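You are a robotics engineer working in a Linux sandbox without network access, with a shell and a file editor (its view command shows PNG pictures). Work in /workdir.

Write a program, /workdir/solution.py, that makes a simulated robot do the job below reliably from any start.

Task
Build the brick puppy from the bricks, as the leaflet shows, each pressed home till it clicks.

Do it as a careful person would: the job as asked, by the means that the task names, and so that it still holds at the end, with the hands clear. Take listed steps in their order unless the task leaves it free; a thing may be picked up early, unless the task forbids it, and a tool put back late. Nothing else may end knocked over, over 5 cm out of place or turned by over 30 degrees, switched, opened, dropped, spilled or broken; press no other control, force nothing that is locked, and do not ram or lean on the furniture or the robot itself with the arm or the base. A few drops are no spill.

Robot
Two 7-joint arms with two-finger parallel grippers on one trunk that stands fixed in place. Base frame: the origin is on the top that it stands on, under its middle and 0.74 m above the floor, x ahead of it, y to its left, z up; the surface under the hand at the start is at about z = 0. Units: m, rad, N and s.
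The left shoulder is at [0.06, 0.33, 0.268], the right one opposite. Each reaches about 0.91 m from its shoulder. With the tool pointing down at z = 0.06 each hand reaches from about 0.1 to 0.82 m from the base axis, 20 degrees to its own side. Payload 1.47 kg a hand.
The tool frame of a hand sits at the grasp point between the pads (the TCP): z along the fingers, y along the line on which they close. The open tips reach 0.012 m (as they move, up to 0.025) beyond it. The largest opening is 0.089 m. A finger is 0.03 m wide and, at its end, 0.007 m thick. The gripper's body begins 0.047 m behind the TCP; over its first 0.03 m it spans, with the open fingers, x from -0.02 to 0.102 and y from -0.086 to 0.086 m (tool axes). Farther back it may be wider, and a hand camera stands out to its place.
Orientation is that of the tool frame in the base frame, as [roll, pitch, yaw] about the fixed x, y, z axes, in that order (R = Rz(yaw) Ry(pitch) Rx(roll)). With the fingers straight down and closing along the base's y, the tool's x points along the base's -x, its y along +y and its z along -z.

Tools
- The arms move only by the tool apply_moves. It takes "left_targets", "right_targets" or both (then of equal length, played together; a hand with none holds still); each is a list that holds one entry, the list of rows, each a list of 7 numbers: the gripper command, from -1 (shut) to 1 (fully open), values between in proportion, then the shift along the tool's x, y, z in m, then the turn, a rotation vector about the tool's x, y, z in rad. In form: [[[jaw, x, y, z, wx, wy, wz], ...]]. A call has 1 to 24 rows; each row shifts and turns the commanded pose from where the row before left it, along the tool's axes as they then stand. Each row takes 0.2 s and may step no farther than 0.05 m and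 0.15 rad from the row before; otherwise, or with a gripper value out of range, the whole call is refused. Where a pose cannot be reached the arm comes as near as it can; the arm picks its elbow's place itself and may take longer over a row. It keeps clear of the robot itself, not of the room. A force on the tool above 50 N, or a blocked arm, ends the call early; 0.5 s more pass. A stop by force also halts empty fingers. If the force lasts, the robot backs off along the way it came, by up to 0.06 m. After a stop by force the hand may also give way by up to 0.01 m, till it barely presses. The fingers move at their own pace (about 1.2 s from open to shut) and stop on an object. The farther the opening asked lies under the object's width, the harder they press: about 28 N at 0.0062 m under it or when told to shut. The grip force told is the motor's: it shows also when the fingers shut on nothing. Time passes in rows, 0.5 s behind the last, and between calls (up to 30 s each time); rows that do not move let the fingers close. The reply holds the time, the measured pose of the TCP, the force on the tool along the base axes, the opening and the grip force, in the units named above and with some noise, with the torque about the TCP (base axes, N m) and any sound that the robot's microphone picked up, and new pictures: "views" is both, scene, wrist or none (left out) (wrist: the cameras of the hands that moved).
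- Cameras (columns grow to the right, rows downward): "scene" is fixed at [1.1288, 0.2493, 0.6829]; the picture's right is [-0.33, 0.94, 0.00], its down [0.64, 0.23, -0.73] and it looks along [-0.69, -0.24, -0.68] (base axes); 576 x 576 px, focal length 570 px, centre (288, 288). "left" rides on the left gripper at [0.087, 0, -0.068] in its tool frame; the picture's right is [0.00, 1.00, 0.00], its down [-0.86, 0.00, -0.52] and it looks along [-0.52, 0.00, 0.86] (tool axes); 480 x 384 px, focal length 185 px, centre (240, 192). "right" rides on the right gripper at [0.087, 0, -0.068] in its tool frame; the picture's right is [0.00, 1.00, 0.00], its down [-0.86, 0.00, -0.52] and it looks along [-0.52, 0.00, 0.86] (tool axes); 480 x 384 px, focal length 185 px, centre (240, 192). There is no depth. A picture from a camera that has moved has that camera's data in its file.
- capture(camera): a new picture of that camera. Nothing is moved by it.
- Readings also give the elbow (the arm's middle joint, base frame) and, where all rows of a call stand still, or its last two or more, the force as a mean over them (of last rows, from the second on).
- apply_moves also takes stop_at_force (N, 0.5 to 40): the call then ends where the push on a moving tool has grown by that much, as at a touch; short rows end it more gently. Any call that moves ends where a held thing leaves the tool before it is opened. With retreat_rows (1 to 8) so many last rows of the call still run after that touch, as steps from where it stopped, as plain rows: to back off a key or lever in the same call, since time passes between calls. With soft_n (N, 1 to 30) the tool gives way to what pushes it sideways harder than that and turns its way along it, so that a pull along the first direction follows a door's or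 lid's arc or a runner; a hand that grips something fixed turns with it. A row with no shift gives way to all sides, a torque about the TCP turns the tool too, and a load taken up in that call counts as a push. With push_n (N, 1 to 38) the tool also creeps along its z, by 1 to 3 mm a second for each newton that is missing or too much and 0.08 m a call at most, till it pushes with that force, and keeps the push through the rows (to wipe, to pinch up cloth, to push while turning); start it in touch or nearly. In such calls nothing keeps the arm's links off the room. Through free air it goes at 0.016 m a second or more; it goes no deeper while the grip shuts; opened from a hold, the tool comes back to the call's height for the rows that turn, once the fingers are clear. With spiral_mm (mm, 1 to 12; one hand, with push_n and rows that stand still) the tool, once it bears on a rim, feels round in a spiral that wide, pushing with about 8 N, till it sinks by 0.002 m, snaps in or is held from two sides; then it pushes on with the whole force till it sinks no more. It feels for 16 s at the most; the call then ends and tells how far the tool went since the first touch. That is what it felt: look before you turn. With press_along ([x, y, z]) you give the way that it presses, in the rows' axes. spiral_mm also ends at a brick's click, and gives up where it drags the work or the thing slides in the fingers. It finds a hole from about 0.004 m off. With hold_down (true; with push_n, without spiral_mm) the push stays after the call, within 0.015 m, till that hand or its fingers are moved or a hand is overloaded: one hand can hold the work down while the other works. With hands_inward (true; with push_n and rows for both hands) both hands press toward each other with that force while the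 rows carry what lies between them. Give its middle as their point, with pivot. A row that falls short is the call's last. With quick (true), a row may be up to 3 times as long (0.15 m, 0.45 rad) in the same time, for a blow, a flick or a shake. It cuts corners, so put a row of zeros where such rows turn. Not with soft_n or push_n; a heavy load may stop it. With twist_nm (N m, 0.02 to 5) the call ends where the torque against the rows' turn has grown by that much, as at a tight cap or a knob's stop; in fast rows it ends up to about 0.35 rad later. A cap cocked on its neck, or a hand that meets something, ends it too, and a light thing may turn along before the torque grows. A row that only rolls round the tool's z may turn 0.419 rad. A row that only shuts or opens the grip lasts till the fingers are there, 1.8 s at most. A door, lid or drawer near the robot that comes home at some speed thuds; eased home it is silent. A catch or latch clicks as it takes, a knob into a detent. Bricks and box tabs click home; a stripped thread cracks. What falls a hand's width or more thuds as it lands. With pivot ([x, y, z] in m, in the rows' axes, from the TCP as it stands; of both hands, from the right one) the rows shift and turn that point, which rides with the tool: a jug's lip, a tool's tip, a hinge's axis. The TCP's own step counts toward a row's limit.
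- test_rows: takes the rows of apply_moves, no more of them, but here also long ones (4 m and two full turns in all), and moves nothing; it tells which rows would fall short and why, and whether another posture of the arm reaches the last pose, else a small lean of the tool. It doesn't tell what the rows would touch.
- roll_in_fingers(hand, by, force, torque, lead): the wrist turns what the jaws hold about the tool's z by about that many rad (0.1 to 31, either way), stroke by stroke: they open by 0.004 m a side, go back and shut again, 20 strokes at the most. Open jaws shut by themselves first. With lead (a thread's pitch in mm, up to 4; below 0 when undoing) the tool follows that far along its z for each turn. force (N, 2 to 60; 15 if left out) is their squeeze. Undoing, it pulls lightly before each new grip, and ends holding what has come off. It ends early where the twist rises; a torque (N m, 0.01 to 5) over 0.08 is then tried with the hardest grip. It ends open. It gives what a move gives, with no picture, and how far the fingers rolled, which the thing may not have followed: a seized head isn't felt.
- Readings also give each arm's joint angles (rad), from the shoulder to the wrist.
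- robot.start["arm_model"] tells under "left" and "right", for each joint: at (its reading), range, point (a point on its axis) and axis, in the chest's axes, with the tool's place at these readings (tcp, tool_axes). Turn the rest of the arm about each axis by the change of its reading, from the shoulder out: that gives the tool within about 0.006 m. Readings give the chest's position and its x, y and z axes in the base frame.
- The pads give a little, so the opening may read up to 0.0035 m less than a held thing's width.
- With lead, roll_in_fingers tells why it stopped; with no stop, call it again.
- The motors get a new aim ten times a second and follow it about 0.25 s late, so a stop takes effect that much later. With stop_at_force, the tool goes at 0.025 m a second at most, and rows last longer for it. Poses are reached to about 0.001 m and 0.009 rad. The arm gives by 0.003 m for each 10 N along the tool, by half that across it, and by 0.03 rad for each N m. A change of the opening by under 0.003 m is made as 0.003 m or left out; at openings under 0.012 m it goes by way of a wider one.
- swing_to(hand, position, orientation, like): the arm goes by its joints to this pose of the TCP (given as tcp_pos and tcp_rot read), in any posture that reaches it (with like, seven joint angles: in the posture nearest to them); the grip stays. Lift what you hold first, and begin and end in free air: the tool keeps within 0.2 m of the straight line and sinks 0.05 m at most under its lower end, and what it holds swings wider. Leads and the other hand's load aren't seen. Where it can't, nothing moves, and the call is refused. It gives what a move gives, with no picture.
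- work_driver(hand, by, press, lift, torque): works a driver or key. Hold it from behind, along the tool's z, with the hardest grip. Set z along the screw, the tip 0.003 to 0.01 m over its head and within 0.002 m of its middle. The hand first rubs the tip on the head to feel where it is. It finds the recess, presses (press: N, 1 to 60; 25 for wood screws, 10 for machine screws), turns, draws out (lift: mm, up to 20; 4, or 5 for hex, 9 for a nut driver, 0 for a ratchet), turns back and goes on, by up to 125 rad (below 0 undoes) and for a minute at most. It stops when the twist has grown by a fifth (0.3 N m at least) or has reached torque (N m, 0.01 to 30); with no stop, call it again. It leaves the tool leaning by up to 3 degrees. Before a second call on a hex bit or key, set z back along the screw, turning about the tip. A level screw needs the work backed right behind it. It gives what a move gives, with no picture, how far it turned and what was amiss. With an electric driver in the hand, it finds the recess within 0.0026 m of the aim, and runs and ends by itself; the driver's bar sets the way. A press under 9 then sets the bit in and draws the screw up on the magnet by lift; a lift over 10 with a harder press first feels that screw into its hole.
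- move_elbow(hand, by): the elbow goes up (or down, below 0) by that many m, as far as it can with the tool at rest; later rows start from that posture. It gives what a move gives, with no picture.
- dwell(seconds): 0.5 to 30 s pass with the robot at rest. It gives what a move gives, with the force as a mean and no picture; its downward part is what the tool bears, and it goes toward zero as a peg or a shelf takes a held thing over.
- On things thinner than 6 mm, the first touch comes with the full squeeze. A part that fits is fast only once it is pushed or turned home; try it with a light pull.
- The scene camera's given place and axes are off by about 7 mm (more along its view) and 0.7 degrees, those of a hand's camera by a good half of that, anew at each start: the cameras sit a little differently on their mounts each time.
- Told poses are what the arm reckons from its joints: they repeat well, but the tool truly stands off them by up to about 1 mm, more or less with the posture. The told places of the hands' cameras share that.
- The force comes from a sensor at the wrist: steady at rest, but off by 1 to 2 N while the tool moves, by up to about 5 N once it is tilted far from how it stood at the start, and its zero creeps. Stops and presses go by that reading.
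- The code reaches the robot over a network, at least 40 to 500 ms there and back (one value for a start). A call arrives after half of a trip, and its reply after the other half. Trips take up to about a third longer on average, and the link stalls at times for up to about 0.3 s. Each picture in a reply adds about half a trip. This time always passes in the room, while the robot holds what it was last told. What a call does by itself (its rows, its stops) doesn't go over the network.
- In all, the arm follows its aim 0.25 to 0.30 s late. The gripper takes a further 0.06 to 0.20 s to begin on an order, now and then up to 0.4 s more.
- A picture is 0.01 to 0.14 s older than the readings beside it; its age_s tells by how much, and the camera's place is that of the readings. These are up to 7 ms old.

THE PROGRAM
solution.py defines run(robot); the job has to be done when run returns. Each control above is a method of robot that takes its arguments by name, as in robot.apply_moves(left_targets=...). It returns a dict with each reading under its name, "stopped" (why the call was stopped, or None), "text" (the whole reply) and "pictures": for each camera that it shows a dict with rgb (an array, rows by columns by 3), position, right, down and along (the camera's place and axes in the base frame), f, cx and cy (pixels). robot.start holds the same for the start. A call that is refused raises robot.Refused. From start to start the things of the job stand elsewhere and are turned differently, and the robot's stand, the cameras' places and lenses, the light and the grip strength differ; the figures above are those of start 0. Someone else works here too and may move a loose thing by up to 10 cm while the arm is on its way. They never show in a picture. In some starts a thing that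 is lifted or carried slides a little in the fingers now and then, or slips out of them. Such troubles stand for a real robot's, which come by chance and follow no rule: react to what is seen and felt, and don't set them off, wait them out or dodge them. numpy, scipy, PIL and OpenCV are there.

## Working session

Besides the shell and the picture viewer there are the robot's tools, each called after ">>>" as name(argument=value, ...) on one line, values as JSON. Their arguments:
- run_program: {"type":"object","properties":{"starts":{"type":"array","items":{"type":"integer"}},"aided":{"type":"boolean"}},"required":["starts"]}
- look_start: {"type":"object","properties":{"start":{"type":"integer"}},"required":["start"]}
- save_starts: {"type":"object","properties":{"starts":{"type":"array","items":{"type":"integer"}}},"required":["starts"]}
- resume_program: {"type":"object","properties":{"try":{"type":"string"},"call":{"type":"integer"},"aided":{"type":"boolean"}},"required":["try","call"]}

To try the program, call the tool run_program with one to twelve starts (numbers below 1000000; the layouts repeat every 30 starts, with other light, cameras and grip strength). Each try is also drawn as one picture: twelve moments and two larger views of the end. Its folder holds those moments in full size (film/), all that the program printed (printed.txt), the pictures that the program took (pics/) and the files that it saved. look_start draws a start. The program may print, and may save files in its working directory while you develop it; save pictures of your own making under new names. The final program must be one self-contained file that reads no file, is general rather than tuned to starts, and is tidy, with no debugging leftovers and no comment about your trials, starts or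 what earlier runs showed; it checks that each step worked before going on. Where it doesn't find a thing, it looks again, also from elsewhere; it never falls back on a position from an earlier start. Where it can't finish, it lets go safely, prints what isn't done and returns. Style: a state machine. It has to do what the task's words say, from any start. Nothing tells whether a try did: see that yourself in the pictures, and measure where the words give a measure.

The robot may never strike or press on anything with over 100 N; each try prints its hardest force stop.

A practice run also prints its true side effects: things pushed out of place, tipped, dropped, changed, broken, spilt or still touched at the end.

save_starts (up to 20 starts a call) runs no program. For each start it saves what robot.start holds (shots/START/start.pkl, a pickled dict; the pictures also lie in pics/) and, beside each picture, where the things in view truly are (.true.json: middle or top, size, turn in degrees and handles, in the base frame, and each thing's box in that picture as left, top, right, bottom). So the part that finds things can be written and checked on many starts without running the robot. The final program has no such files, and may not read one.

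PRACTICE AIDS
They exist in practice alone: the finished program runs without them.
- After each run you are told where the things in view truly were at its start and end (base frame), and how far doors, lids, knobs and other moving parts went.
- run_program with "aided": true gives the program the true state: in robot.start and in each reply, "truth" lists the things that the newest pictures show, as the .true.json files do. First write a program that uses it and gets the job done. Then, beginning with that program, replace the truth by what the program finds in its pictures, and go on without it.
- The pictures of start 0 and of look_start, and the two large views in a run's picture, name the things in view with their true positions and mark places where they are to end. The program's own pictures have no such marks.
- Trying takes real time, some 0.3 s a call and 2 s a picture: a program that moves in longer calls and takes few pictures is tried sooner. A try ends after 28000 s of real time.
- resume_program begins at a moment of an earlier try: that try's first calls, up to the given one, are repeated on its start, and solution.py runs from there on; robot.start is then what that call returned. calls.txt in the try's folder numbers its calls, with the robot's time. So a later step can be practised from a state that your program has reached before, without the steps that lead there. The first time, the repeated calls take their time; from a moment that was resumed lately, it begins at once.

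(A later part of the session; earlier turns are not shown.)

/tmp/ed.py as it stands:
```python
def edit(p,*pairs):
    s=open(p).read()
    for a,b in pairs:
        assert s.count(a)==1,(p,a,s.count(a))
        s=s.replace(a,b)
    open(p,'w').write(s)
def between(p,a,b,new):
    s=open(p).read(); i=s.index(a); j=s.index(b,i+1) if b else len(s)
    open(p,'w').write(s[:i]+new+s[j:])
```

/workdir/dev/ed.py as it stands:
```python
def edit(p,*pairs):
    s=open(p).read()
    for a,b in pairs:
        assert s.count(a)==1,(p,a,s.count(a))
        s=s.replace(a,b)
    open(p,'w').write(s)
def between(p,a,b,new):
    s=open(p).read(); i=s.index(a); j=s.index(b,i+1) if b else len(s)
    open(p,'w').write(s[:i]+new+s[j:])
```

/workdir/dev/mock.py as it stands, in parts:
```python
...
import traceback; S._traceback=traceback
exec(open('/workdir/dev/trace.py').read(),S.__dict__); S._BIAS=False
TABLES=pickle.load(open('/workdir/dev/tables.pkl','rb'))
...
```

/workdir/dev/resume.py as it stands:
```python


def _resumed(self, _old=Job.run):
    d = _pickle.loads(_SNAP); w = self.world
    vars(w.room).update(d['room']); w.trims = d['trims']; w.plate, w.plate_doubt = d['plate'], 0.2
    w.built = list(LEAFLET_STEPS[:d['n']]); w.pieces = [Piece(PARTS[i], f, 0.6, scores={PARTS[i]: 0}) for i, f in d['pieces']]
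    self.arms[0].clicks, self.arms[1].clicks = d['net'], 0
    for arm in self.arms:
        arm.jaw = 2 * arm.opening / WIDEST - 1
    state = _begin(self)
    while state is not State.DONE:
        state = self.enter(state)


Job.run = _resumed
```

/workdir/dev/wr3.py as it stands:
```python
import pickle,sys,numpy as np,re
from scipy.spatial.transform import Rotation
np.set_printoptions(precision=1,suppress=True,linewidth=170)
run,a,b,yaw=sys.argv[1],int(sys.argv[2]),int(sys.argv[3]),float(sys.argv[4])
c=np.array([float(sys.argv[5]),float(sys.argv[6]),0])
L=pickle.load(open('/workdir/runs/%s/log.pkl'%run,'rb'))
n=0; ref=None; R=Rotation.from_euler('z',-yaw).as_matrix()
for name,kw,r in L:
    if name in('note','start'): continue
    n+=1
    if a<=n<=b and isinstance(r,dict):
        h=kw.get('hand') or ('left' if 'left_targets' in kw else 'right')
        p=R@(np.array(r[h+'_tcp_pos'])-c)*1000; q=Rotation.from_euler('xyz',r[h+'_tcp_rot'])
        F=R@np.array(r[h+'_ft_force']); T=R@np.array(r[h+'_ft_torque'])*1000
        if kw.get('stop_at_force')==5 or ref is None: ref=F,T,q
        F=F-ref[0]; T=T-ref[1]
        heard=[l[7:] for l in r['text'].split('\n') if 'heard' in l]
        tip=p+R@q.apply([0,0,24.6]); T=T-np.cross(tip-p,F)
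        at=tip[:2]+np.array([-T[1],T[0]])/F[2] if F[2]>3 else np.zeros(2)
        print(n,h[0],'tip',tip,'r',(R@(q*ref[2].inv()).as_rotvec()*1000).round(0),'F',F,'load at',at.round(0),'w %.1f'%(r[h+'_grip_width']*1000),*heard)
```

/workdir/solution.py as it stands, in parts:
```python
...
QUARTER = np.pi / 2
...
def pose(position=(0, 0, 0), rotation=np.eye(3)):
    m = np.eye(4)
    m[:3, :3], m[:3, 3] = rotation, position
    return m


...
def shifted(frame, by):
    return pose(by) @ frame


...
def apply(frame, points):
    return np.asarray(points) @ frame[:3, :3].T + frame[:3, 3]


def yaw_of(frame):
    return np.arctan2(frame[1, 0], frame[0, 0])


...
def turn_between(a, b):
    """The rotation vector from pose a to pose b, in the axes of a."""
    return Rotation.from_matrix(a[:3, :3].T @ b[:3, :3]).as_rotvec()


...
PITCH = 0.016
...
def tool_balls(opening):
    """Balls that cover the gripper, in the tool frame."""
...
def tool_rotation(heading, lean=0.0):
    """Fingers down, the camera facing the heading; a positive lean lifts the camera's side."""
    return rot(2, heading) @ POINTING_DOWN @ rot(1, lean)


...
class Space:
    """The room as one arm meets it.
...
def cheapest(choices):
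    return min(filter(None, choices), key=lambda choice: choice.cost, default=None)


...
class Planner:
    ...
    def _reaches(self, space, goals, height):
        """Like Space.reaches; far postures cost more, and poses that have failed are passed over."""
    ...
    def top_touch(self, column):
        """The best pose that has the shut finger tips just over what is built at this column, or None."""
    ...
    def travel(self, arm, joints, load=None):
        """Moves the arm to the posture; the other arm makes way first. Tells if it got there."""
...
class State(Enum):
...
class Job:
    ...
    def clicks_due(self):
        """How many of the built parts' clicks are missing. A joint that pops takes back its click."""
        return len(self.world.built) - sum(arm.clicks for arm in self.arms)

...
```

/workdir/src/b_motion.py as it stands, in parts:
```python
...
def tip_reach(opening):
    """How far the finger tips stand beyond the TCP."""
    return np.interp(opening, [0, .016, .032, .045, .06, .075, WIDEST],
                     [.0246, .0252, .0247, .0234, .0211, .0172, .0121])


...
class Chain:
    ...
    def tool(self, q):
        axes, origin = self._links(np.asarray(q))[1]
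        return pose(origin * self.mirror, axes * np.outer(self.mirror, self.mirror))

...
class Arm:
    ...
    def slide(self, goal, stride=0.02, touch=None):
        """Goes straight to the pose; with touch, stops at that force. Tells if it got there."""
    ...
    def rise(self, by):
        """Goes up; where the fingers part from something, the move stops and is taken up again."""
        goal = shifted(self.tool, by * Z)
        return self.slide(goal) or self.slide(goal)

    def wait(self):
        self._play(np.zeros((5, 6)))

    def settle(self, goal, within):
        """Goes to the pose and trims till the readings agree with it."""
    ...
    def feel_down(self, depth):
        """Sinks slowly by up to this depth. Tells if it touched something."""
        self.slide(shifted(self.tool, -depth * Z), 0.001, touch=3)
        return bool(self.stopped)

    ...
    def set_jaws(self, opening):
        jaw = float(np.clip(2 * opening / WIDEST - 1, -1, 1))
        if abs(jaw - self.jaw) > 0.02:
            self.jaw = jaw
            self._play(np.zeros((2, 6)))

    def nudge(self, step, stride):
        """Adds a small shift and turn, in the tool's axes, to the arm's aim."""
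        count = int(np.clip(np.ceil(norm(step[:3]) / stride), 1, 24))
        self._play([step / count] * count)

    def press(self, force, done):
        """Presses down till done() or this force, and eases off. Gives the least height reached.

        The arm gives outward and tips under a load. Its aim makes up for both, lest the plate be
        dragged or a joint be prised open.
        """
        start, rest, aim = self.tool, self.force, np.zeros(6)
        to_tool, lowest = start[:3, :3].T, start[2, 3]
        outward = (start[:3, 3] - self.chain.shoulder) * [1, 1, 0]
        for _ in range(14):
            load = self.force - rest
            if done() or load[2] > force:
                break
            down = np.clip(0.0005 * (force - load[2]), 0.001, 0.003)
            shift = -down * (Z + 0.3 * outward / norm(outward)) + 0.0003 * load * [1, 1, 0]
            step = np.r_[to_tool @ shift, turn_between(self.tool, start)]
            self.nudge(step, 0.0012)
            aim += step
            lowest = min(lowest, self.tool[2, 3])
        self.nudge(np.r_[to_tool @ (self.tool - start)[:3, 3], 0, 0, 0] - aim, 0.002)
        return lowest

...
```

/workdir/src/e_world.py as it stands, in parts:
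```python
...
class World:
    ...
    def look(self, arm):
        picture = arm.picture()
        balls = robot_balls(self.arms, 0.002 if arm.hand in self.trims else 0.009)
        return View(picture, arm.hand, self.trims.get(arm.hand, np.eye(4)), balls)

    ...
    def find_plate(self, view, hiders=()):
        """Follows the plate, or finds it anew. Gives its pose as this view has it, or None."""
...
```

```bash
cd /workdir; python dev/wr3.py 020_start103 3 96 0.8945 0.5380 -0.1312 | cut -c1-120 | awk 'NR%2==1 || /click|pop/'
```

```text
3 l tip [ 17.2   0.4 123.3] r [0. 0. 0.] F [0. 0. 0.] load at [0. 0.] w 3.6
5 l tip [ 17.2   0.2 115. ] r [-6.  1.  0.] F [-0.3 -0.5  2.6] load at [0. 0.] w 0.0
7 l tip [ 17.1   0.2 114.8] r [-7. -0.  0.] F [0.2 0.9 9.5] load at [8. 2.] w 0.0
9 l tip [ 17.1   0.2 114.6] r [-2. -3.  0.] F [-0.2  0.2 15.8] load at [11.  2.] w 0.0
11 l tip [ 17.1   0.1 114.6] r [-7.  4.  2.] F [ 0.7  0.3 22.6] load at [12.  1.] w 0.0
13 l tip [ 17.1   0.2 114.6] r [ 0. -2. -6.] F [-0.3 -0.1 28.8] load at [10.  1.] w 0.0
15 l tip [ 17.2   0.2 114.5] r [-9. -0.  1.] F [ 0.2  0.7 34.5] load at [ 9. -1.] w 0.0
17 l tip [ 17.1   0.2 114.4] r [-4.  4.  2.] F [-0.2 -0.8 36.3] load at [11.  1.] w 0.0
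19 l tip [ 17.2   0.3 115.2] r [ 1. -2. -2.] F [0.5 0.7 2.5] load at [0. 0.] w 0.0
21 l tip [ 17.1   0.5 160. ] r [ 5. -1. -4.] F [ 0.1  0.3 -0.1] load at [0. 0.] w 4.0
23 l tip [-47.6  -0.1  95.9] r [0. 0. 0.] F [0. 0. 0.] load at [0. 0.] w 4.0
25 l tip [-47.9   0.2  87.7] r [ 1.  4. -1.] F [-0.2 -0.5  3.4] load at [-46. -15.] w 2.0
27 l tip [-48.4  -0.3  87.3] r [ 3. -3.  0.] F [0.3 1.7 9. ] load at [-58.  -2.] w 0.3
29 l tip [-48.7   1.1  86.5] r [ 1.  2. -1.] F [ 0.7  3.  16.7] load at [-56.   1.] w 3.6
31 l tip [-48.3   0.8  86.5] r [ 5. -0. -7.] F [ 0.   1.6 22.1] load at [-56.   4.] w 0.7
33 l tip [-48.6  -0.1  86.8] r [-6.  4.  2.] F [-0.2 -1.8 28.2] load at [-56.   8.] w 0.0
35 l tip [-48.    1.3  87.1] r [2. 0. 1.] F [1.  0.3 3.1] load at [-44.   5.] w 3.6
37 l tip [-48.7   0.3  87.2] r [-5.  3. -1.] F [-0.4  1.1 10.5] load at [-55.  -3.] w 2.0
39 l tip [-52.5  -6.9 118.4] r [-33.  16.   0.] F [-0.   0.5 -0.2] load at [0. 0.] w 3.3
41 l tip [ 35.8   0.6 167. ] r [ 1.  7. -3.] F [-0.1  0.1  0.3] load at [0. 0.] w 3.3
43 l tip [ 37.   -1.2 113. ] r [-2.  1.  0.] F [ 0.1 -0.3  0.7] load at [0. 0.] w 0.0
45 l tip [ 37.4   0.9 112.7] r [-3.  5.  5.] F [1.1 1.  7.4] load at [20.  2.] w 0.0
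47 l tip [ 37.4   0.6 112.6] r [-8. -2.  0.] F [-0.2 -1.4 12.3] load at [24.  7.] w 0.0
49 l tip [ 37.4   0.4 112.3] r [-7.  3.  2.] F [ 0.8  0.4 19.6] load at [24.  4.] w 0.0
51 l tip [ 37.5   0.7 112.3] r [-7.  1.  2.] F [-0.4 -1.4 25.2] load at [26.  3.] w 0.0
53 l tip [ 37.8   0.2 112.1] r [-5.  3.  2.] F [-0.1  1.1 32.8] load at [24.  3.] w 0.0
55 l tip [ 37.8   0.4 112.1] r [-7. -1.  2.] F [-0.5 -1.8 33.9] load at [25.  3.] w 0.0
57 l tip [ 37.8   0.3 112. ] r [-3.  5. -5.] F [-0.5 -1.  37.8] load at [25.  5.] w 0.0
59 l tip [ 38.9   1.2 158.6] r [-1. -2.  5.] F [ 0.1  0.1 -0.2] load at [0. 0.] w 4.0
61 l tip [ 16.6   0.2 124. ] r [0. 0. 0.] F [0. 0. 0.] load at [0. 0.] w 4.0
63 l tip [ 16.9  -0.  115.2] r [-5. -4. -7.] F [-0.4 -1.1  3.6] load at [17. 16.] w 0.0
65 l tip [ 16.9   0.3 114.7] r [-7.  2.  0.] F [-0.2  1.1  9.7] load at [13. -1.] w 0.0
67 l tip [ 16.8   0.3 114.5] r [-3.  6.  0.] F [-0.2  0.6 15.7] load at [12.  1.] w 0.0
69 l tip [ 16.8   0.1 114.4] r [-4. -2.  0.] F [ 0.3  2.2 23.1] load at [9. 2.] w 0.0
71 l tip [ 16.8   0.2 114.2] r [-10.   1.   8.] F [ 0.2  0.8 29.4] load at [8. 2.] w 0.0
73 l tip [ 16.9  -0.  114.2] r [-8.  7. -1.] F [ 0.   0.4 34.5] load at [ 9. -0.] w 0.0
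75 l tip [ 16.8  -0.1 114.2] r [-5. -2. -1.] F [ 0.4  0.3 37.5] load at [ 6. -0.] w 0.0
77 l tip [ 17.   -0.  115.2] r [-2. -4. -1.] F [-0.6  1.3  3.5] load at [-6. -2.] w 0.0
79 l tip [ 16.6   0.9 159.7] r [ 4. -4. -2.] F [ 0.   0.  -0.8] load at [0. 0.] w 4.0
81 l tip [  8.9   0.3 124.3] r [0. 0. 0.] F [0. 0. 0.] load at [0. 0.] w 4.0
83 l tip [  8.5   0.1 115.1] r [-4.  4.  1.] F [-0.2 -1.   3.4] load at [16. 24.] w 0.0
85 l tip [  8.6   0.  114.9] r [-7. -0. -1.] F [-1.1  0.7  9.3] load at [4. 2.] w 0.0
87 l tip [  8.5   0.2 114.8] r [-7.  3.  6.] F [-1.   0.2 16. ] load at [6. 5.] w 0.0
89 l tip [  8.5   0.2 114.6] r [-11.   2.  -3.] F [-1.2  0.5 22.5] load at [6. 2.] w 0.0
91 l tip [  8.5   0.4 114.5] r [-6. -0.  2.] F [-1.   0.3 29. ] load at [4. 2.] w 0.0
92 l tip [  8.4   0.4 114.4] r [-9. -2.  2.] F [-0.1  0.8 32.9] load at [4. 2.] w 0.0 click
93 l tip [  9.   -0.1 115. ] r [ 3.  3. -6.] F [-1.3  0.2  2.1] load at [0. 0.] w 0.0 pop, click, pop
95 l tip [  9.3  -0.1 159.7] r [-1.  2. -5.] F [-0.1 -0.2 -0.4] load at [0. 0.] w 4.0
```

```bash
cd /workdir; sed -n '/#33 /,/#40 /p' runs/020_start103/notes.txt | cut -c1-190; cat > /tmp/e1.py <<'E'
import sys; sys.path.insert(0,'/workdir/dev')
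from ed import *
edit('/workdir/src/b_motion.py',("""            aim += step
""","""            aim = offset() if self.stopped else aim + step
"""),("""        self.nudge(np.r_[to_tool @ (self.tool - start)[:3, 3], 0, 0, 0] - aim, 0.002)
""","""        self.nudge(offset() * [1, 1, 1, 0, 0, 0] - aim, 0.002)
"""),("""        outward = (start[:3, 3] - self.chain.shoulder) * [1, 1, 0]
""","""        outward = (start[:3, 3] - self.chain.shoulder) * [1, 1, 0]

        def offset():
            return np.r_[to_tool @ (self.tool - start)[:3, 3], turn_between(start, self.tool)]

"""),("step = np.r_[to_tool @ shift, turn_between(self.tool, start)]","step = np.r_[to_tool @ shift, -offset()[3:]]"))
E
python /tmp/e1.py
cat > dev/begin.py <<'E'


def _begin(self):
    w = self.world
    for x, y, opening, top in ((0, 0, 0.042, 0.113), (0, 0, 0.004, 0.1152), (-0.004, 0, 0.004, 0.1152), (0, -0.006, 0.004, 0.1152), (0.008, 0, 0.004, 0.1152)):
        t = self.planner.top_touch(6); arm = self.arm = t.arm
        arm.set_jaws(opening)
        goal = pose(apply(w.plate, (x, y, top + tip_reach(opening) + 0.008)), t.goal[:3, :3])
        if arm.tool[2, 3] > 0.19: self.planner.travel(arm, t.joints)
        arm.slide(goal, 0.005, touch=5); arm.settle(goal, 0.0008); arm.feel_down(0.014)
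        arm.press(36, lambda: False); arm.wait(); arm.rise(0.015)
        print(x, y, opening, 'due', self.clicks_due())
    return State.FINISH
E
cat src/*.py dev/trace.py dev/snap_data.py dev/resume.py dev/begin.py dev/wrap.py > solution.py; python -m py_compile solution.py
```

```text
  #33 apply left 1276.8  [0.5076, -0.169, 0.1114] F [1.4, -0.4, 28.6] w 0.0 
  #34 apply left 1279.1  [0.5069, -0.1686, 0.111] F [-0.1, 0.2, 31.4] w 0.0013 
  #35 apply left 1282.0  [0.5069, -0.1679, 0.1117] F [0.5, 1.8, 3.5] w 0.0036 ['stopped in row 3 (left hand): the held thing left the tool; the commanded pose is now the measured one']
  #36 apply left 1284.0  [0.5067, -0.1685, 0.1118] F [1.4, 0.1, 6.1] w 0.0 
  #37 apply left 1285.8  [0.5072, -0.1689, 0.1118] F [-1.0, 1.3, 10.9] w 0.002 
  #38 apply left 1287.6  [0.5066, -0.1686, 0.1115] F [-1.3, 1.4, 14.3] w 0.0026 
  #39 apply left 1292.7  [0.5101, -0.1757, 0.143] F [-0.3, 1.2, 0.2] w 0.0033 
  #40 apply left 1293.9  [0.5097, -0.1757, 0.187] F [0.3, 0.7, 0.1] w 0.0033 
```

>>> resume_program(try="018_start103", call=698)

```text
start 103: the program ran to its end; ended at 1372 s after 100 calls; force stops 0; side effects: none; picture: runs/021_start103/film.png
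truly, at the start (base frame, m): green base plate middle [0.544, -0.13, 0.005], turned -131.0 degrees; white two-by-two brick middle [0.864, -0.005, 0.012], turned 153.0 degrees; white two-by-two brick middle [0.14, 0.128, 0.012], turned 75.0 degrees; orange two-by-two brick middle [0.452, 0.121, 0.012], turned 53.0 degrees; brown two-by-three brick middle [0.401, 0.043, 0.012], turned 169.0 degrees; brown two-by-three brick middle [0.282, -0.142, 0.012], turned 88.0 degrees; white two-by-two brick middle [0.746, 0.175, 0.012], turned -111.0 degrees; brown two-by-two brick middle [0.375, -0.056, 0.012], turned 141.0 degrees; brown two-by-two brick middle [0.582, 0.093, 0.012], turned -1.0 degrees; white two-by-two sloped brick middle [0.216, -0.046, 0.012], turned 93.0 degrees; red two-by-two building plate middle [0.758, -0.153, 0.005], turned 151.0 degrees; brown two-by-four brick middle [0.708, -0.041, 0.012], turned 5.0 degrees; black two-by-four brick middle [0.835, 0.119, 0.012], turned 73.0 degrees; beige two-by-two sloped brick middle [0.703, 0.068, 0.012], turned -67.0 degrees; brown two-by-two building tile middle [0.795, -0.077, 0.003], turned 54.0 degrees; leaflet middle [0.456, -0.349, 0.133], turned 179.0 degrees
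truly, at the end (base frame, m): green base plate middle [0.537, -0.133, 0.005], turned -130.0 degrees; white two-by-two brick middle [0.527, -0.145, 0.057], turned 140.0 degrees; white two-by-two brick middle [0.547, -0.121, 0.018], turned 140.0 degrees; orange two-by-two brick middle [0.577, -0.084, 0.018], turned -40.0 degrees; brown two-by-three brick middle [0.511, -0.164, 0.037], turned -129.0 degrees; brown two-by-three brick middle [0.542, -0.127, 0.037], turned -130.0 degrees; white two-by-two brick middle [0.506, -0.17, 0.018], turned 51.0 degrees; brown two-by-two brick middle [0.506, -0.17, 0.057], turned 141.0 degrees; brown two-by-two brick middle [0.547, -0.121, 0.057], turned 141.0 degrees; white two-by-two sloped brick middle [0.506, -0.17, 0.076], turned 51.0 degrees; brown two-by-four brick middle [0.547, -0.121, 0.082], turned -129.0 degrees; black two-by-four brick middle [0.536, -0.134, 0.101], turned -40.0 degrees; beige two-by-two sloped brick middle [0.557, -0.109, 0.102], turned 51.0 degrees; brown two-by-two building tile middle [0.536, -0.134, 0.112], turned -40.0 degrees; leaflet middle [0.456, -0.349, 0.133], turned 179.0 degrees
0 0 0.042 due 1
0 0 0.004 due 1
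-0.004 0 0.004 due 1
0 -0.006 0.004 due 1
0.008 0 0.004 due 2
presses 00000000000000
The puppy is built, but 2 of its parts were not heard to click.
real 267 s, cpu 1 s
```

```bash
cd /workdir; python dev/wr3.py 021_start103 3 100 0.8945 0.5380 -0.1312 | cut -c1-120 | awk 'NR%3==1 || /click|pop/'; grep -c "held thing" runs/021_start103/notes.txt
```

```text
3 l tip [  1.2   0.2 119.9] r [0. 0. 0.] F [0. 0. 0.] load at [0. 0.] w 41.6
6 l tip [  1.1  -0.1 112.5] r [-2. -1.  0.] F [-0.4 -1.   7.3] load at [12. 15.] w 41.9
9 l tip [  1.    0.2 112.2] r [-5. -3.  0.] F [-0.  -0.3 17. ] load at [3. 7.] w 42.9
12 l tip [  1.1   1.3 112.4] r [-2.  4.  1.] F [-0.2 -0.7  3.9] load at [11. 16.] w 42.2
15 l tip [  1.2   1.1 112.1] r [-2. -3. -6.] F [ 0.3 -0.2 12.4] load at [ 1. -7.] w 42.9
18 l tip [  1.2   1.7 112.1] r [-9. -0.  0.] F [-0.1 -0.5 22.6] load at [6. 0.] w 41.6
21 l tip [  1.4   2.  126.7] r [ 5. -3. -0.] F [-0.2 -0.2  0.1] load at [0. 0.] w 42.9
24 l tip [  1.2   0.5 115.5] r [0. 0. 0.] F [0.2 0.  0.9] load at [0. 0.] w 3.6
27 l tip [  1.    0.4 114.8] r [-5.  2.  0.] F [0.1 0.5 9.8] load at [ 1. -2.] w 0.0
30 l tip [  0.9   0.4 114.5] r [-3. -1. -1.] F [-0.1  0.  19.4] load at [ 2. -0.] w 0.0
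33 l tip [  0.8   0.5 114.4] r [2. 0. 1.] F [ 0.5 -0.8 29.1] load at [3. 3.] w 0.0
36 l tip [  0.7   0.5 114.4] r [2. 4. 2.] F [-0.2 -0.  35.3] load at [4. 1.] w 0.0
39 l tip [  0.6   0.5 115. ] r [ 2. -6. -2.] F [1.1 0.4 2.5] load at [0. 0.] w 0.0
42 l tip [  0.5   0.9 129.7] r [-2. -4. -2.] F [-0.1 -0.2 -0.2] load at [0. 0.] w 4.0
45 l tip [ -2.5  -0.2 115. ] r [-4. -2.  2.] F [0.2 1.2 4.6] load at [ -4. -13.] w 0.0
48 l tip [ -2.6  -0.1 114.8] r [-1.  3.  2.] F [ 0.9  0.7 12.8] load at [ 2. -0.] w 0.0
51 l tip [ -2.8  -0.1 114.5] r [-7. -2.  2.] F [-0.1  0.3 22.6] load at [ 0. -2.] w 0.0
54 l tip [ -3.    0.  114.3] r [-7. -1.  2.] F [-0.2  0.5 32.8] load at [ 1. -1.] w 0.0
57 l tip [ -3.2   0.  114.3] r [-6. -1.  2.] F [-0.3  0.5 37.3] load at [ 2. -0.] w 0.0
60 l tip [ -4.4   0.8 127.2] r [ 1. -2.  4.] F [-0.2 -0.1  0.2] load at [0. 0.] w 4.0
63 l tip [  0.7  -6.6 115.2] r [-3. -2. -0.] F [ 0.2 -0.4  0.6] load at [0. 0.] w 0.0
66 l tip [  0.6  -6.4 114.9] r [-10.  -2.  -0.] F [ 0.1 -1.3  8.9] load at [-2. -9.] w 0.0
69 l tip [  0.5  -6.6 114.6] r [-2. -0. -0.] F [ 0.6 -0.4 18.8] load at [-2. -5.] w 0.0
72 l tip [  0.5  -6.6 114.4] r [-10.  -2.  -0.] F [ 0.4 -0.2 28.9] load at [-0. -5.] w 0.0
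75 l tip [  0.4  -6.7 114.3] r [-2. -4. -0.] F [ 0.2  0.3 36. ] load at [ 1. -8.] w 0.0
78 l tip [ -0.1  -6.4 115. ] r [ 0. -7.  0.] F [ 1.2 -0.3  2.3] load at [0. 0.] w 0.0
81 l tip [  9.6  -0.8 123.6] r [0. 0. 0.] F [0. 0. 0.] load at [0. 0.] w 4.0
84 l tip [  8.6   0.6 115.3] r [ 0. -2.  1.] F [0.1 0.6 3.9] load at [  3. -17.] w 0.0
87 l tip [  8.6   0.6 114.9] r [ 3. -1. -8.] F [ 0.   1.1 12.5] load at [ 4. -4.] w 0.0
90 l tip [  8.5   0.7 114.5] r [-2.  0. -1.] F [ 0.2  0.4 22.4] load at [ 4. -1.] w 0.0
93 l tip [  8.4   0.8 114.4] r [-0.  0. -1.] F [ 1.  -0.2 31.1] load at [ 4. -2.] w 0.0
96 l tip [  8.4   0.6 114.3] r [ 9.  2. -1.] F [ 0.1  1.3 36.9] load at [6. 0.] w 0.0
97 l tip [  7.2   1.  115.7] r [9. 4. 1.] F [0.2 0.8 1.3] load at [0. 0.] w 3.6 pop
99 l tip [  7.3   1.3 130.4] r [9. 4. 3.] F [-0.   0.4 -0.3] load at [0. 0.] w 4.0
6
```

```bash
cd /workdir; cat > dev/begin.py <<'E'


def _begin(self):
    w = self.world
    opening = 0.075
    spot = apply(w.plate, (-1.2 * PITCH + opening / 2, 0, 0.0682 + tip_reach(opening) + 0.008))
    goals = [pose(spot, tool_rotation(yaw_of(w.plate) + turn)) for turn in (QUARTER, -QUARTER)]
    t = cheapest(r for arm in self.arms for r in self.planner._reaches(Space(arm, w.room, tool_balls(opening)), goals, 0.06))
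    arm = self.arm = t.arm
    arm.set_jaws(opening)
    self.planner.travel(arm, t.joints)
    w.find_plate(w.look(arm), [])
    goal = pose(apply(w.plate, (-1.2 * PITCH + opening / 2, 0, 0.0682 + tip_reach(opening) + 0.008)), t.goal[:3, :3])
    arm.settle(shifted(goal, 0.05 * Z), 0.0008)
    print(arm.slide(goal, 0.005, touch=5)); arm.settle(goal, 0.0008); w.look(arm); print(arm.feel_down(0.014), arm.tool[2, 3] - tip_reach(opening))
    arm.press(18, lambda: False); arm.wait(); arm.rise(0.06)
    print('due', self.clicks_due())
    return State.FINISH
E
cat src/*.py dev/trace.py dev/snap_data.py dev/resume.py dev/begin.py dev/wrap.py > solution.py; python -m py_compile solution.py; cat src/e_world.py
```

```text
# ----------------------------------------------------------------------------------------------
# What is known of the parts on the table
# ----------------------------------------------------------------------------------------------

NEAR = 0.3                  # from a camera, up to which its pictures tell a part's pose well
COLOUR_WEIGHT = 4
# Spreads of shifts and turns: of the plate from look to look, of a camera on its mount, and of a
# part (in the tool's axes) as it is gripped, as it is held, and once it has slid in the fingers.
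PLATE_SPREADS = np.array([0.003, 0.003, 0.0004, 0.0025, 0.0025, 0.03])
MOUNT_SPREADS = np.array([0.005, 0.005, 0.005, 0.008, 0.008, 0.008])
GRIPPED_SPREADS = np.array([0.002, 0.002, 0.0003, 0.005, 0.005, 0.03])
HELD_SPREADS = np.array([0.001, 0.001, 0.0001, 0.002, 0.003, 0.02])
SLID_SPREADS = np.array([0.003, 0.001, 0.003, 0.002, 0.1, 0.02])


@dataclass(eq=False)
class Piece:
    """A loose part."""
    part: Part
    pose: np.ndarray
    doubt: float = np.inf                           # grows with the distance that it was seen from
    fresh: bool = False                             # whether the last scan gave its pose
    visited: bool = False                           # whether a hand has been over it
    scores: dict = field(default_factory=dict)      # for each kind of part that it may be


class World:
    """The room, the base plate with what is built on it, and the loose pieces.

    The pieces stand upright on the table; a stray is one that has come to lie otherwise.
    """

    def __init__(self, arms):
        self.arms, self.room = arms, Room()
        self.plate, self.plate_doubt, self.built, self.pieces = None, np.inf, [], []
        self.stray, self.trims = None, {}

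    def look(self, arm):
        picture = arm.picture()
        balls = robot_balls(self.arms, 0.002 if arm.hand in self.trims else 0.009)
        return View(picture, arm.hand, self.trims.get(arm.hand, np.eye(4)), balls)

    def survey(self, views):
        if not self.room.read(views):
            return False
        for view in views:
            self.scan(view)
        return True

    # The plate and what is built on it

    @property
    def plate_lost(self):
        return self.plate_doubt == np.inf

    def structure(self):
        """The bodies (part, pose) of the plate and the built parts, in the plate's frame."""
        return [(BASE, np.eye(4))] + [(step.part, step.place) for step in self.built]

    def placed_structure(self):
        return [] if self.plate_lost else [(part, self.plate @ place) for part, place in self.structure()]

    def structure_height(self):
        return max(place[2, 3] + part.full_height for part, place in self.structure())

    def obstacles(self, but=None):
        """The bodies (part, pose) other than the upright pieces."""
        return self.placed_structure() + ([] if self.stray in (None, but) else [(self.stray.part, self.stray.pose)])

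    def obstacle_boxes(self, but=None):
        return [part.box(frame) for part, frame in self.obstacles(but)]

    def away_from_neighbour(self, step):
        """The direction away from a built part that the step's part comes to lie against, or zero."""
        sides = [side for side in (1, -1) for other in self.built
                 if other.level == step.level and other.covers(step.column - side * step.length, 0.5)]
        return sum(sides) * self.plate[:3, 0]

    def _doubt(self, view, frame):
        return norm(frame[:3, 3] - view.eye) + NEAR * (view.camera not in self.trims)

    def _table_top(self, view):
        """The pixels that show the table, or what lies on it, steeply enough to be judged."""
        return (self.room.unhidden(view) & self.room.on_table(view.on_level(), 0.008)
                & (view.rays()[..., 2] < -0.35))

    def _fit_plate(self, view, clear, guess, hiders, rough):
        """Gives the plate's fitted pose and the merit of its edges, or None if it is not there."""
        edges = Edges(view, guess, self.structure(), clear, hiders)
        spreads = PLATE_SPREADS + MOUNT_SPREADS * (view.camera not in self.trims)
        numbers = 0.0
        if rough:
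            numbers = fit_edges([edges.outline(view.green)], lambda x: [guess @ twist(x)], spreads, (8, 6, 4))
        frame = guess @ twist(fit_edges([edges], lambda x: [guess @ twist(x)], spreads, start=numbers))
        covered = silhouette(view, BASE, frame)
        wrong = np.sum(clear & ~grown(~covered, 3) & (view.blueness > 0.2) & (view.smooth[..., 1] > 0.5))
        wrong += np.sum(clear & ~grown(covered, 3) & view.green)
        sharp = edges.agreement(frame, OUTER) > 0.25 and (
            edges.agreement(frame, RIM) > 0.15 or norm(frame[:3, 3] - view.eye) > NEAR)
        return (frame, edges.merit(frame)) if sharp and wrong < 0.02 * np.sum(clear & covered) else None

    def _search_plate(self, view, clear, hiders):
        """Fits the plate to whatever green the view shows."""
        ground = view.on_level(np.argwhere(clear & view.green)[:, ::-1], PLATE_HEIGHT)
        if np.sum(norm(ground - view.eye) ** 2) / view.f ** 2 < 0.002:
            return None
        patch = Patch(view, clear * (1.0 * view.green - view.table), np.median(ground, axis=0) * [1, 1, 0], 0.2, 0.003)
        guesses = [frame for _, place in patch.best_places(BASE, 1.0, np.radians(3))[:1]
                   for frame in BASE.alike(place)]
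        if guesses and not self.built:
            guesses = [min(guesses, key=lambda guess: norm(turn_between(guess, self.plate))
                           if self.plate is not None else 0)]
        fits = [self._fit_plate(view, clear, guess, hiders, True) for guess in guesses]
        return max(filter(None, fits), key=lambda fit: fit[1], default=None)

    def find_plate(self, view, hiders=()):
        """Follows the plate, or finds it anew. Gives its pose as this view has it, or None."""
        clear = self._table_top(view)
        share = 0 if self.plate is None else share_seen(view, clear, BASE, self.plate)
        fit = share > 0.2 and self._fit_plate(view, clear, self.plate, hiders, False)
        fit = fit or self._search_plate(view, clear, hiders)
        if not fit:
            if share > 0.5 and view.table[clear & silhouette(view, BASE, self.plate)].mean() > 0.3:
                self.plate_doubt = np.inf
            return None
        doubt = self._doubt(view, fit[0]) / min(1.0, 2 * share_seen(view, clear, BASE, fit[0]) + 0.01)
        if doubt < max(NEAR, self.plate_doubt) or (apart(fit[0], self.plate) > 0.05 * doubt and doubt < 1):
            self.plate, self.plate_doubt = flat(*fit[0][:2, 3], yaw_of(fit[0])), doubt
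        return fit[0]

    def calibrate(self, hand, views):
        """Finds how the camera sits on its mount, from views of the plate from several sides."""
        if len(views) < 2:
            return False
        clears = [self._table_top(view) for view in views]
        sightings = [Edges(view, self.plate, self.structure(), clear) for view, clear in zip(views, clears)]

        def place(x):
            return [view.told @ inverse(view.told @ twist(x[:6])) @ self.plate @ flat(*x[6:9] + own)
                    for view, own in zip(views, x[9:].reshape(-1, 3))]

        spreads = np.r_[MOUNT_SPREADS, 0.01, 0.01, 0.05, np.tile((0.0004, 0.0004, 0.002), len(views))]
        outlines = [edges.outline(edges.view.green) for edges in sightings]
        numbers = fit_edges(sightings, place, spreads, start=fit_edges(outlines, place, spreads, OUTLINE_REACHES))
        if min(edges.agreement(frame, RIM) for edges, frame in zip(sightings, place(numbers))) < 0.15:
            self.find_plate(views[-1])
            return False
        self.trims[hand] = twist(numbers[:6])
        self.plate, self.plate_doubt = self.plate @ flat(*numbers[6:9]), NEAR
        return True

    # Loose pieces

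    def scan(self, view):
        """Notes what the view shows of the plate and the loose pieces."""
        self.find_plate(view)
        clear = self._table_top(view)
        for part, frame in self.obstacles():
            clear &= ~grown(silhouette(view, part, frame), 2)
        evidence = view.foreign * (clear & ~grown(view.green, 1))
        pixel_areas = (norm(view.on_level() - view.eye) / view.f) ** 2
        wanted = list(dict.fromkeys(step.part for step in LEAFLET_STEPS[len(self.built):]))
        blobs = patches(cv2.morphologyEx(np.uint8(evidence > 0), cv2.MORPH_OPEN, np.ones((2, 2))), 15)
        seen = []
        for piece in self.pieces:
            piece.fresh = False
        while blobs and wanted:
            blob = blobs.pop(0)
            if pixel_areas[blob].sum() < 0.0003:
                continue
            fits = sorted(fit_blob(view, evidence, clear, blob, wanted), key=lambda fit: -fit.merit)
            while fits and not (fits[0].outer > 0.25 and np.sum(fits[0].mask & blob) > 10):
                fits.pop(0)
            if fits and fits[0].merit > 0:
                seen.append(self._note(view, clear, fits, seen))
                evidence = evidence * ~grown(fits[0].mask, 1)
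                blobs = patches(blob & ~grown(fits[0].mask, 2), 15) + blobs
        self.pieces = [piece for piece in self.pieces if piece in seen
                       or self._doubt(view, piece.pose) > max(1.2 * piece.doubt, 1.3 * NEAR)
                       or share_seen(view, clear, piece.part, piece.pose) < 0.8]

    def _note(self, view, clear, fits, seen):
        """Adds these fits of one blob, the best first, to what is known of its piece."""
        best = fits[0]
        middle = pose(apply(best.pose, best.part.middle))
        share = share_seen(view, clear, best.part, best.pose)
        doubt = self._doubt(view, middle) / max(share, 0.01) ** 2
        piece = min((piece for piece in self.pieces if piece not in seen),
                    key=lambda piece: apart(piece.pose, middle), default=None)
        if piece is None or apart(piece.pose, middle) > 0.028:
            if share < 0.6:
                return None
            piece = Piece(best.part, best.pose)
            self.pieces.append(piece)
        colours = colour_costs(view, best.mask & clear)
        by_part = {fit.part: fit for fit in reversed(fits)}
        scores = {part: fit.merit - COLOUR_WEIGHT * colours[part.colour] for part, fit in by_part.items()}
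        most = max(scores.values())
        for part in PARTS:
            score = max(scores.get(part, -np.inf) - most, -40) * min(1.0, NEAR / doubt) ** 2
            piece.scores[part] = 0.8 * piece.scores.get(part, 0.0) + score
        if doubt < max(NEAR, piece.doubt) or (share > 0.8 and apart(piece.pose, best.pose) > 0.04 * doubt):
            piece.part = max(by_part, key=piece.scores.get)
            piece.pose, piece.doubt, piece.fresh = by_part[piece.part].pose, doubt, True
        return piece

    def inspect(self, views, part, near):
        """Scans views of a place from several sides, and looks in them for this part lying anyhow."""
        if self.stray and apart(self.stray.pose, pose(near)) < INSPECTED:
            self.stray = None
        for view in views:
            self.scan(view)
        inspection = Inspection(views, [self._table_top(view) for view in views], part.colour)
        for body in self.placed_structure():
            inspection.explain(*body)
        uprights = {piece: inspection.fit(piece.part, piece.pose, UPRIGHT_SPREADS)
                    for piece in self.pieces if apart(piece.pose, pose(near)) < 2 * INSPECTED}
        for piece, fit in uprights.items():
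            if piece.part is not part and fit.outer > 0.5:
                inspection.explain(piece.part, fit.pose)
            elif fit.outer < 0.3 and apart(piece.pose, pose(near)) < INSPECTED / 2:
                self.forget(piece)
        for _ in range(3):
            fit = inspection.search(part, near, self.structure_height() + 0.05)
            if fit is None:
                break
            inspection.pass_over(part, fit.pose)
            rivals = [piece for piece in uprights if apart(piece.pose, fit.pose @ pose(part.middle)) < 0.022]
            standing = tilt_of(fit.pose) < 0.1 and fit.pose[2, 3] < 0.004
            known = any(piece.doubt < NEAR and (uprights[piece].merit > fit.merit or (standing and piece.part is part))
                        for piece in rivals)
            if not known and fit.outer > 0.45 and inspection.has_colour(fit):
                self.stray = Piece(part, fit.pose)
                self.pieces = [piece for piece in self.pieces if piece not in rivals]
                for view in views:
                    self.scan(view)
                break

    def forget(self, piece):
        self.pieces = [other for other in self.pieces if other is not piece]
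        if self.stray is piece:
            self.stray = None

    def likely_places(self, part, near):
        """Places to look at for a part, each with a height to look from; then all again, with None."""
        alike = sorted((piece for piece in self.pieces if piece.scores.get(part, -99) > -40),
                       key=lambda piece: -piece.scores[part])
        grid = GROUND[::44, ::44].reshape(-1, 3)
        grid = grid[self.room.on_table(grid, 0.02) & (leaflet_gap(grid, self.room.leaflet) > 0)]
        grid = grid[np.argsort(norm(grid - near))]
        sights = [(near, 0.16)] + [(piece.pose[:3, 3], 0.11) for piece in alike] + [(place, 0.18) for place in grid]
        return sights + [(place, None) for place, _ in sights if part is not BASE]

    # The part in the fingers

    def _fit_in_hand(self, view, part, frame, spreads, starts=((0,) * 6,)):
        """Fits the part from each start. Gives the best fit, and its shift and turn in the tool's axes."""
        middle = pose(apply(frame, part.middle), view.tool[:3, :3])
        clear = np.arange(view.shape[0])[:, None] < np.full(view.shape, GRIPPER_ROW)
        hiders = [body for body in self.placed_structure() if body[1][2, 3] + body[0].height > frame[2, 3] + 0.005]
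        edges = Edges(view, middle, [(part, inverse(middle) @ frame)], clear, hiders)
        numbers = max((fit_edges([edges], lambda x: [middle @ twist(x)], spreads, start=start) for start in starts),
                      key=lambda x: edges.merit(middle @ twist(x)) - np.sum((x / spreads) ** 2) / 2)
        moved = middle @ twist(numbers)
        frame = moved @ inverse(middle) @ frame
        mask = silhouette(view, part, frame)
        for body in hiders:
            mask &= ~silhouette(view, *body)
        return Fit(part, frame, edges.merit(moved), edges.agreement(moved, OUTER), mask), numbers

    def gripped(self, view, piece, frame):
        """The pose in the tool frame of a piece that is gripped but still lies there, or None."""
        starts = np.outer(np.arange(-0.006, 0.007, 0.003), np.eye(6)[0])
        fit = self._fit_in_hand(view, piece.part, frame, GRIPPED_SPREADS, starts)[0]
        if fit.outer < 0.3 or not has_colour(view, fit):
            piece.scores[piece.part] -= 15
            return None
        return inverse(view.tool) @ fit.pose

    def held(self, view, part, grip):
        """The pose of a part that was gripped so, or None if it has slid in the fingers since."""
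        fit, numbers = self._fit_in_hand(view, part, view.tool @ grip, HELD_SPREADS)
        starts = [(x, 0, z, 0, pitch, 0) for x, z in ((0, 0), (0, 0.004), (0, 0.008), (-0.003, 0), (-0.006, 0))
                  for pitch in (0, 0.2, -0.2)]
        slid = self._fit_in_hand(view, part, view.tool @ grip, SLID_SPREADS, starts)[0]
        jump = norm(view.project(apply(slid.pose, part.corners)) - view.project(apply(fit.pose, part.corners)))
        if fit.outer < 0.2 or abs(numbers[0]) > 0.0015 or (jump.max() > 3 and slid.merit > 1.15 * fit.merit + 10):
            return None
        return fit.pose

    def confirm(self, view, step):
        """Whether the view shows the step's part in its place."""
        plate = self.find_plate(view, [(step.part, self.plate @ step.place)])
        if plate is None:
            return False
        fit, numbers = self._fit_in_hand(view, step.part, plate @ step.place, HELD_SPREADS)
        return fit.outer > 0.25 and fit.merit > 10 and norm(numbers[:2]) < 0.0025 and has_colour(view, fit)
```

>>> resume_program(try="018_start103", call=698)

```text
start 103: the program ran to its end; ended at 1261 s after 26 calls; force stops 0; side effects: none; picture: runs/022_start103/film.png
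truly, at the start (base frame, m): green base plate middle [0.544, -0.13, 0.005], turned -131.0 degrees; white two-by-two brick middle [0.864, -0.005, 0.012], turned 153.0 degrees; white two-by-two brick middle [0.14, 0.128, 0.012], turned 75.0 degrees; orange two-by-two brick middle [0.452, 0.121, 0.012], turned 53.0 degrees; brown two-by-three brick middle [0.401, 0.043, 0.012], turned 169.0 degrees; brown two-by-three brick middle [0.282, -0.142, 0.012], turned 88.0 degrees; white two-by-two brick middle [0.746, 0.175, 0.012], turned -111.0 degrees; brown two-by-two brick middle [0.375, -0.056, 0.012], turned 141.0 degrees; brown two-by-two brick middle [0.582, 0.093, 0.012], turned -1.0 degrees; white two-by-two sloped brick middle [0.216, -0.046, 0.012], turned 93.0 degrees; red two-by-two building plate middle [0.758, -0.153, 0.005], turned 151.0 degrees; brown two-by-four brick middle [0.708, -0.041, 0.012], turned 5.0 degrees; black two-by-four brick middle [0.835, 0.119, 0.012], turned 73.0 degrees; beige two-by-two sloped brick middle [0.703, 0.068, 0.012], turned -67.0 degrees; brown two-by-two building tile middle [0.795, -0.077, 0.003], turned 54.0 degrees; leaflet middle [0.456, -0.349, 0.133], turned 179.0 degrees
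truly, at the end (base frame, m): green base plate middle [0.536, -0.13, 0.005], turned -129.0 degrees; white two-by-two brick middle [0.526, -0.142, 0.056], turned 141.0 degrees; white two-by-two brick middle [0.546, -0.117, 0.018], turned 141.0 degrees; orange two-by-two brick middle [0.576, -0.08, 0.018], turned -39.0 degrees; brown two-by-three brick middle [0.511, -0.161, 0.037], turned -129.0 degrees; brown two-by-three brick middle [0.541, -0.123, 0.037], turned -129.0 degrees; white two-by-two brick middle [0.506, -0.167, 0.018], turned 51.0 degrees; brown two-by-two brick middle [0.506, -0.167, 0.057], turned 141.0 degrees; brown two-by-two brick middle [0.546, -0.117, 0.057], turned 141.0 degrees; white two-by-two sloped brick middle [0.506, -0.167, 0.076], turned 51.0 degrees; red two-by-two building plate middle [0.546, -0.117, 0.07], turned 51.0 degrees; brown two-by-four brick middle [0.545, -0.118, 0.083], turned -129.0 degrees; black two-by-four brick middle [0.534, -0.132, 0.101], turned -39.0 degrees; beige two-by-two sloped brick middle [0.554, -0.107, 0.104], turned 51.0 degrees; brown two-by-two building tile middle [0.534, -0.132, 0.112], turned -39.0 degrees; leaflet middle [0.456, -0.349, 0.133], turned 179.0 degrees
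True
True 0.06870000000000001
due 1
presses 00000000000000
The puppy is built, but 1 of its parts were not heard to click.
real 63 s, cpu 1 s
```

```bash
cd /workdir; python dev/wr3.py 022_start103 6 26 0.8945 0.5380 -0.1312 | cut -c1-120; grep -c "held thing" runs/022_start103/notes.txt; ls runs/022_start103/film runs/022_start103/pics
```

```text
6 l tip [19.7  0.5 69.2] r [0. 0. 0.] F [0. 0. 0.] load at [0. 0.] w 74.9
7 l tip [20.   0.3 61.3] r [2. 2. 0.] F [0.2 0.8 1. ] load at [0. 0.] w 74.9
8 l tip [19.9  0.9 60.9] r [-2.  5. -0.] F [ 0.  -0.6  3.2] load at [-16.   5.] w 75.2
9 l tip [17.8  0.7 60.1] r [-0.  6. -1.] F [-1.2  1.   6. ] load at [-16.  -3.] w 75.6
10 l tip [16.5  0.9 59.1] r [-4. 10. -1.] F [-2.2 -1.6  7.5] load at [-18.   0.] w 76.6 click
11 l tip [14.6  1.  57.7] r [-0.  7. -3.] F [-3.5 -0.5  8.9] load at [-15.   4.] w 76.9
12 l tip [14.6  1.4 55. ] r [ 2. -5. -2.] F [-2.6  0.4 10.3] load at [-13.  -1.] w 78.5
13 l tip [14.5  1.6 54. ] r [ 2. -4.  4.] F [-1.7 -0.1 12.5] load at [-6.  1.] w 79.2
14 l tip [14.5  1.4 52.1] r [-2.  5. -0.] F [-0.8  1.2 14.7] load at [-2. -0.] w 79.5
15 l tip [14.4  1.5 52. ] r [-2.  3. -0.] F [-0.9 -0.  16.6] load at [2. 5.] w 79.9
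16 l tip [14.4  1.6 51.6] r [4. 1. 1.] F [-0.8  1.4 17.3] load at [ 1. -2.] w 80.5
17 l tip [14.2  1.5 51.6] r [2. 1. 1.] F [-0.8 -0.5 18.1] load at [0. 2.] w 80.5
18 l tip [13.4  1.5 48.7] r [-2. -0. -1.] F [-1.4 -2.8 15. ] load at [ 5. 10.] w 82.5
19 l tip [13.1  1.4 47.7] r [ 5.  8. -3.] F [-0.6  2.1 17. ] load at [-3. -6.] w 83.5
20 l tip [13.1  1.5 47.4] r [-0.  2.  2.] F [-0.7  0.2 18.2] load at [-5.  1.] w 84.2
21 l tip [13.1  1.5 47.4] r [-0.  2.  2.] F [-0.6  0.1 18.1] load at [-4.  1.] w 84.2
22 l tip [13.7  1.8 51. ] r [-5. 10.  4.] F [1.5 0.5 5.7] load at [-77.   9.] w 80.9 pop
23 l tip [13.9  1.5 51.5] r [-2. 14. -1.] F [1.6 0.3 6.1] load at [-66.   9.] w 79.9
24 l tip [11.7  3.2 90.8] r [-2.  1. -0.] F [-0.3  0.2 -0.2] load at [0. 0.] w 75.6
25 l tip [ 13.7   1.6 112.2] r [-4. 10. -0.] F [0.  0.  0.1] load at [0. 0.] w 75.6
26 l tip [ 14.2   1.7 171.8] r [-2. 10. -0.] F [-0.2  0.1 -0.2] load at [0. 0.] w 75.6
1
runs/022_start103/film:
00_1218s.png
01_1218s.png
02_1218s.png
03_1218s.png
04_1218s.png
05_1218s.png
06_1261s.png
07_1261s.png
08_1261s.png
09_1261s.png
10_1261s.png
11_1261s.png

runs/022_start103/pics:
757_left.json
757_left.png
760_left.json
760_left.png
```

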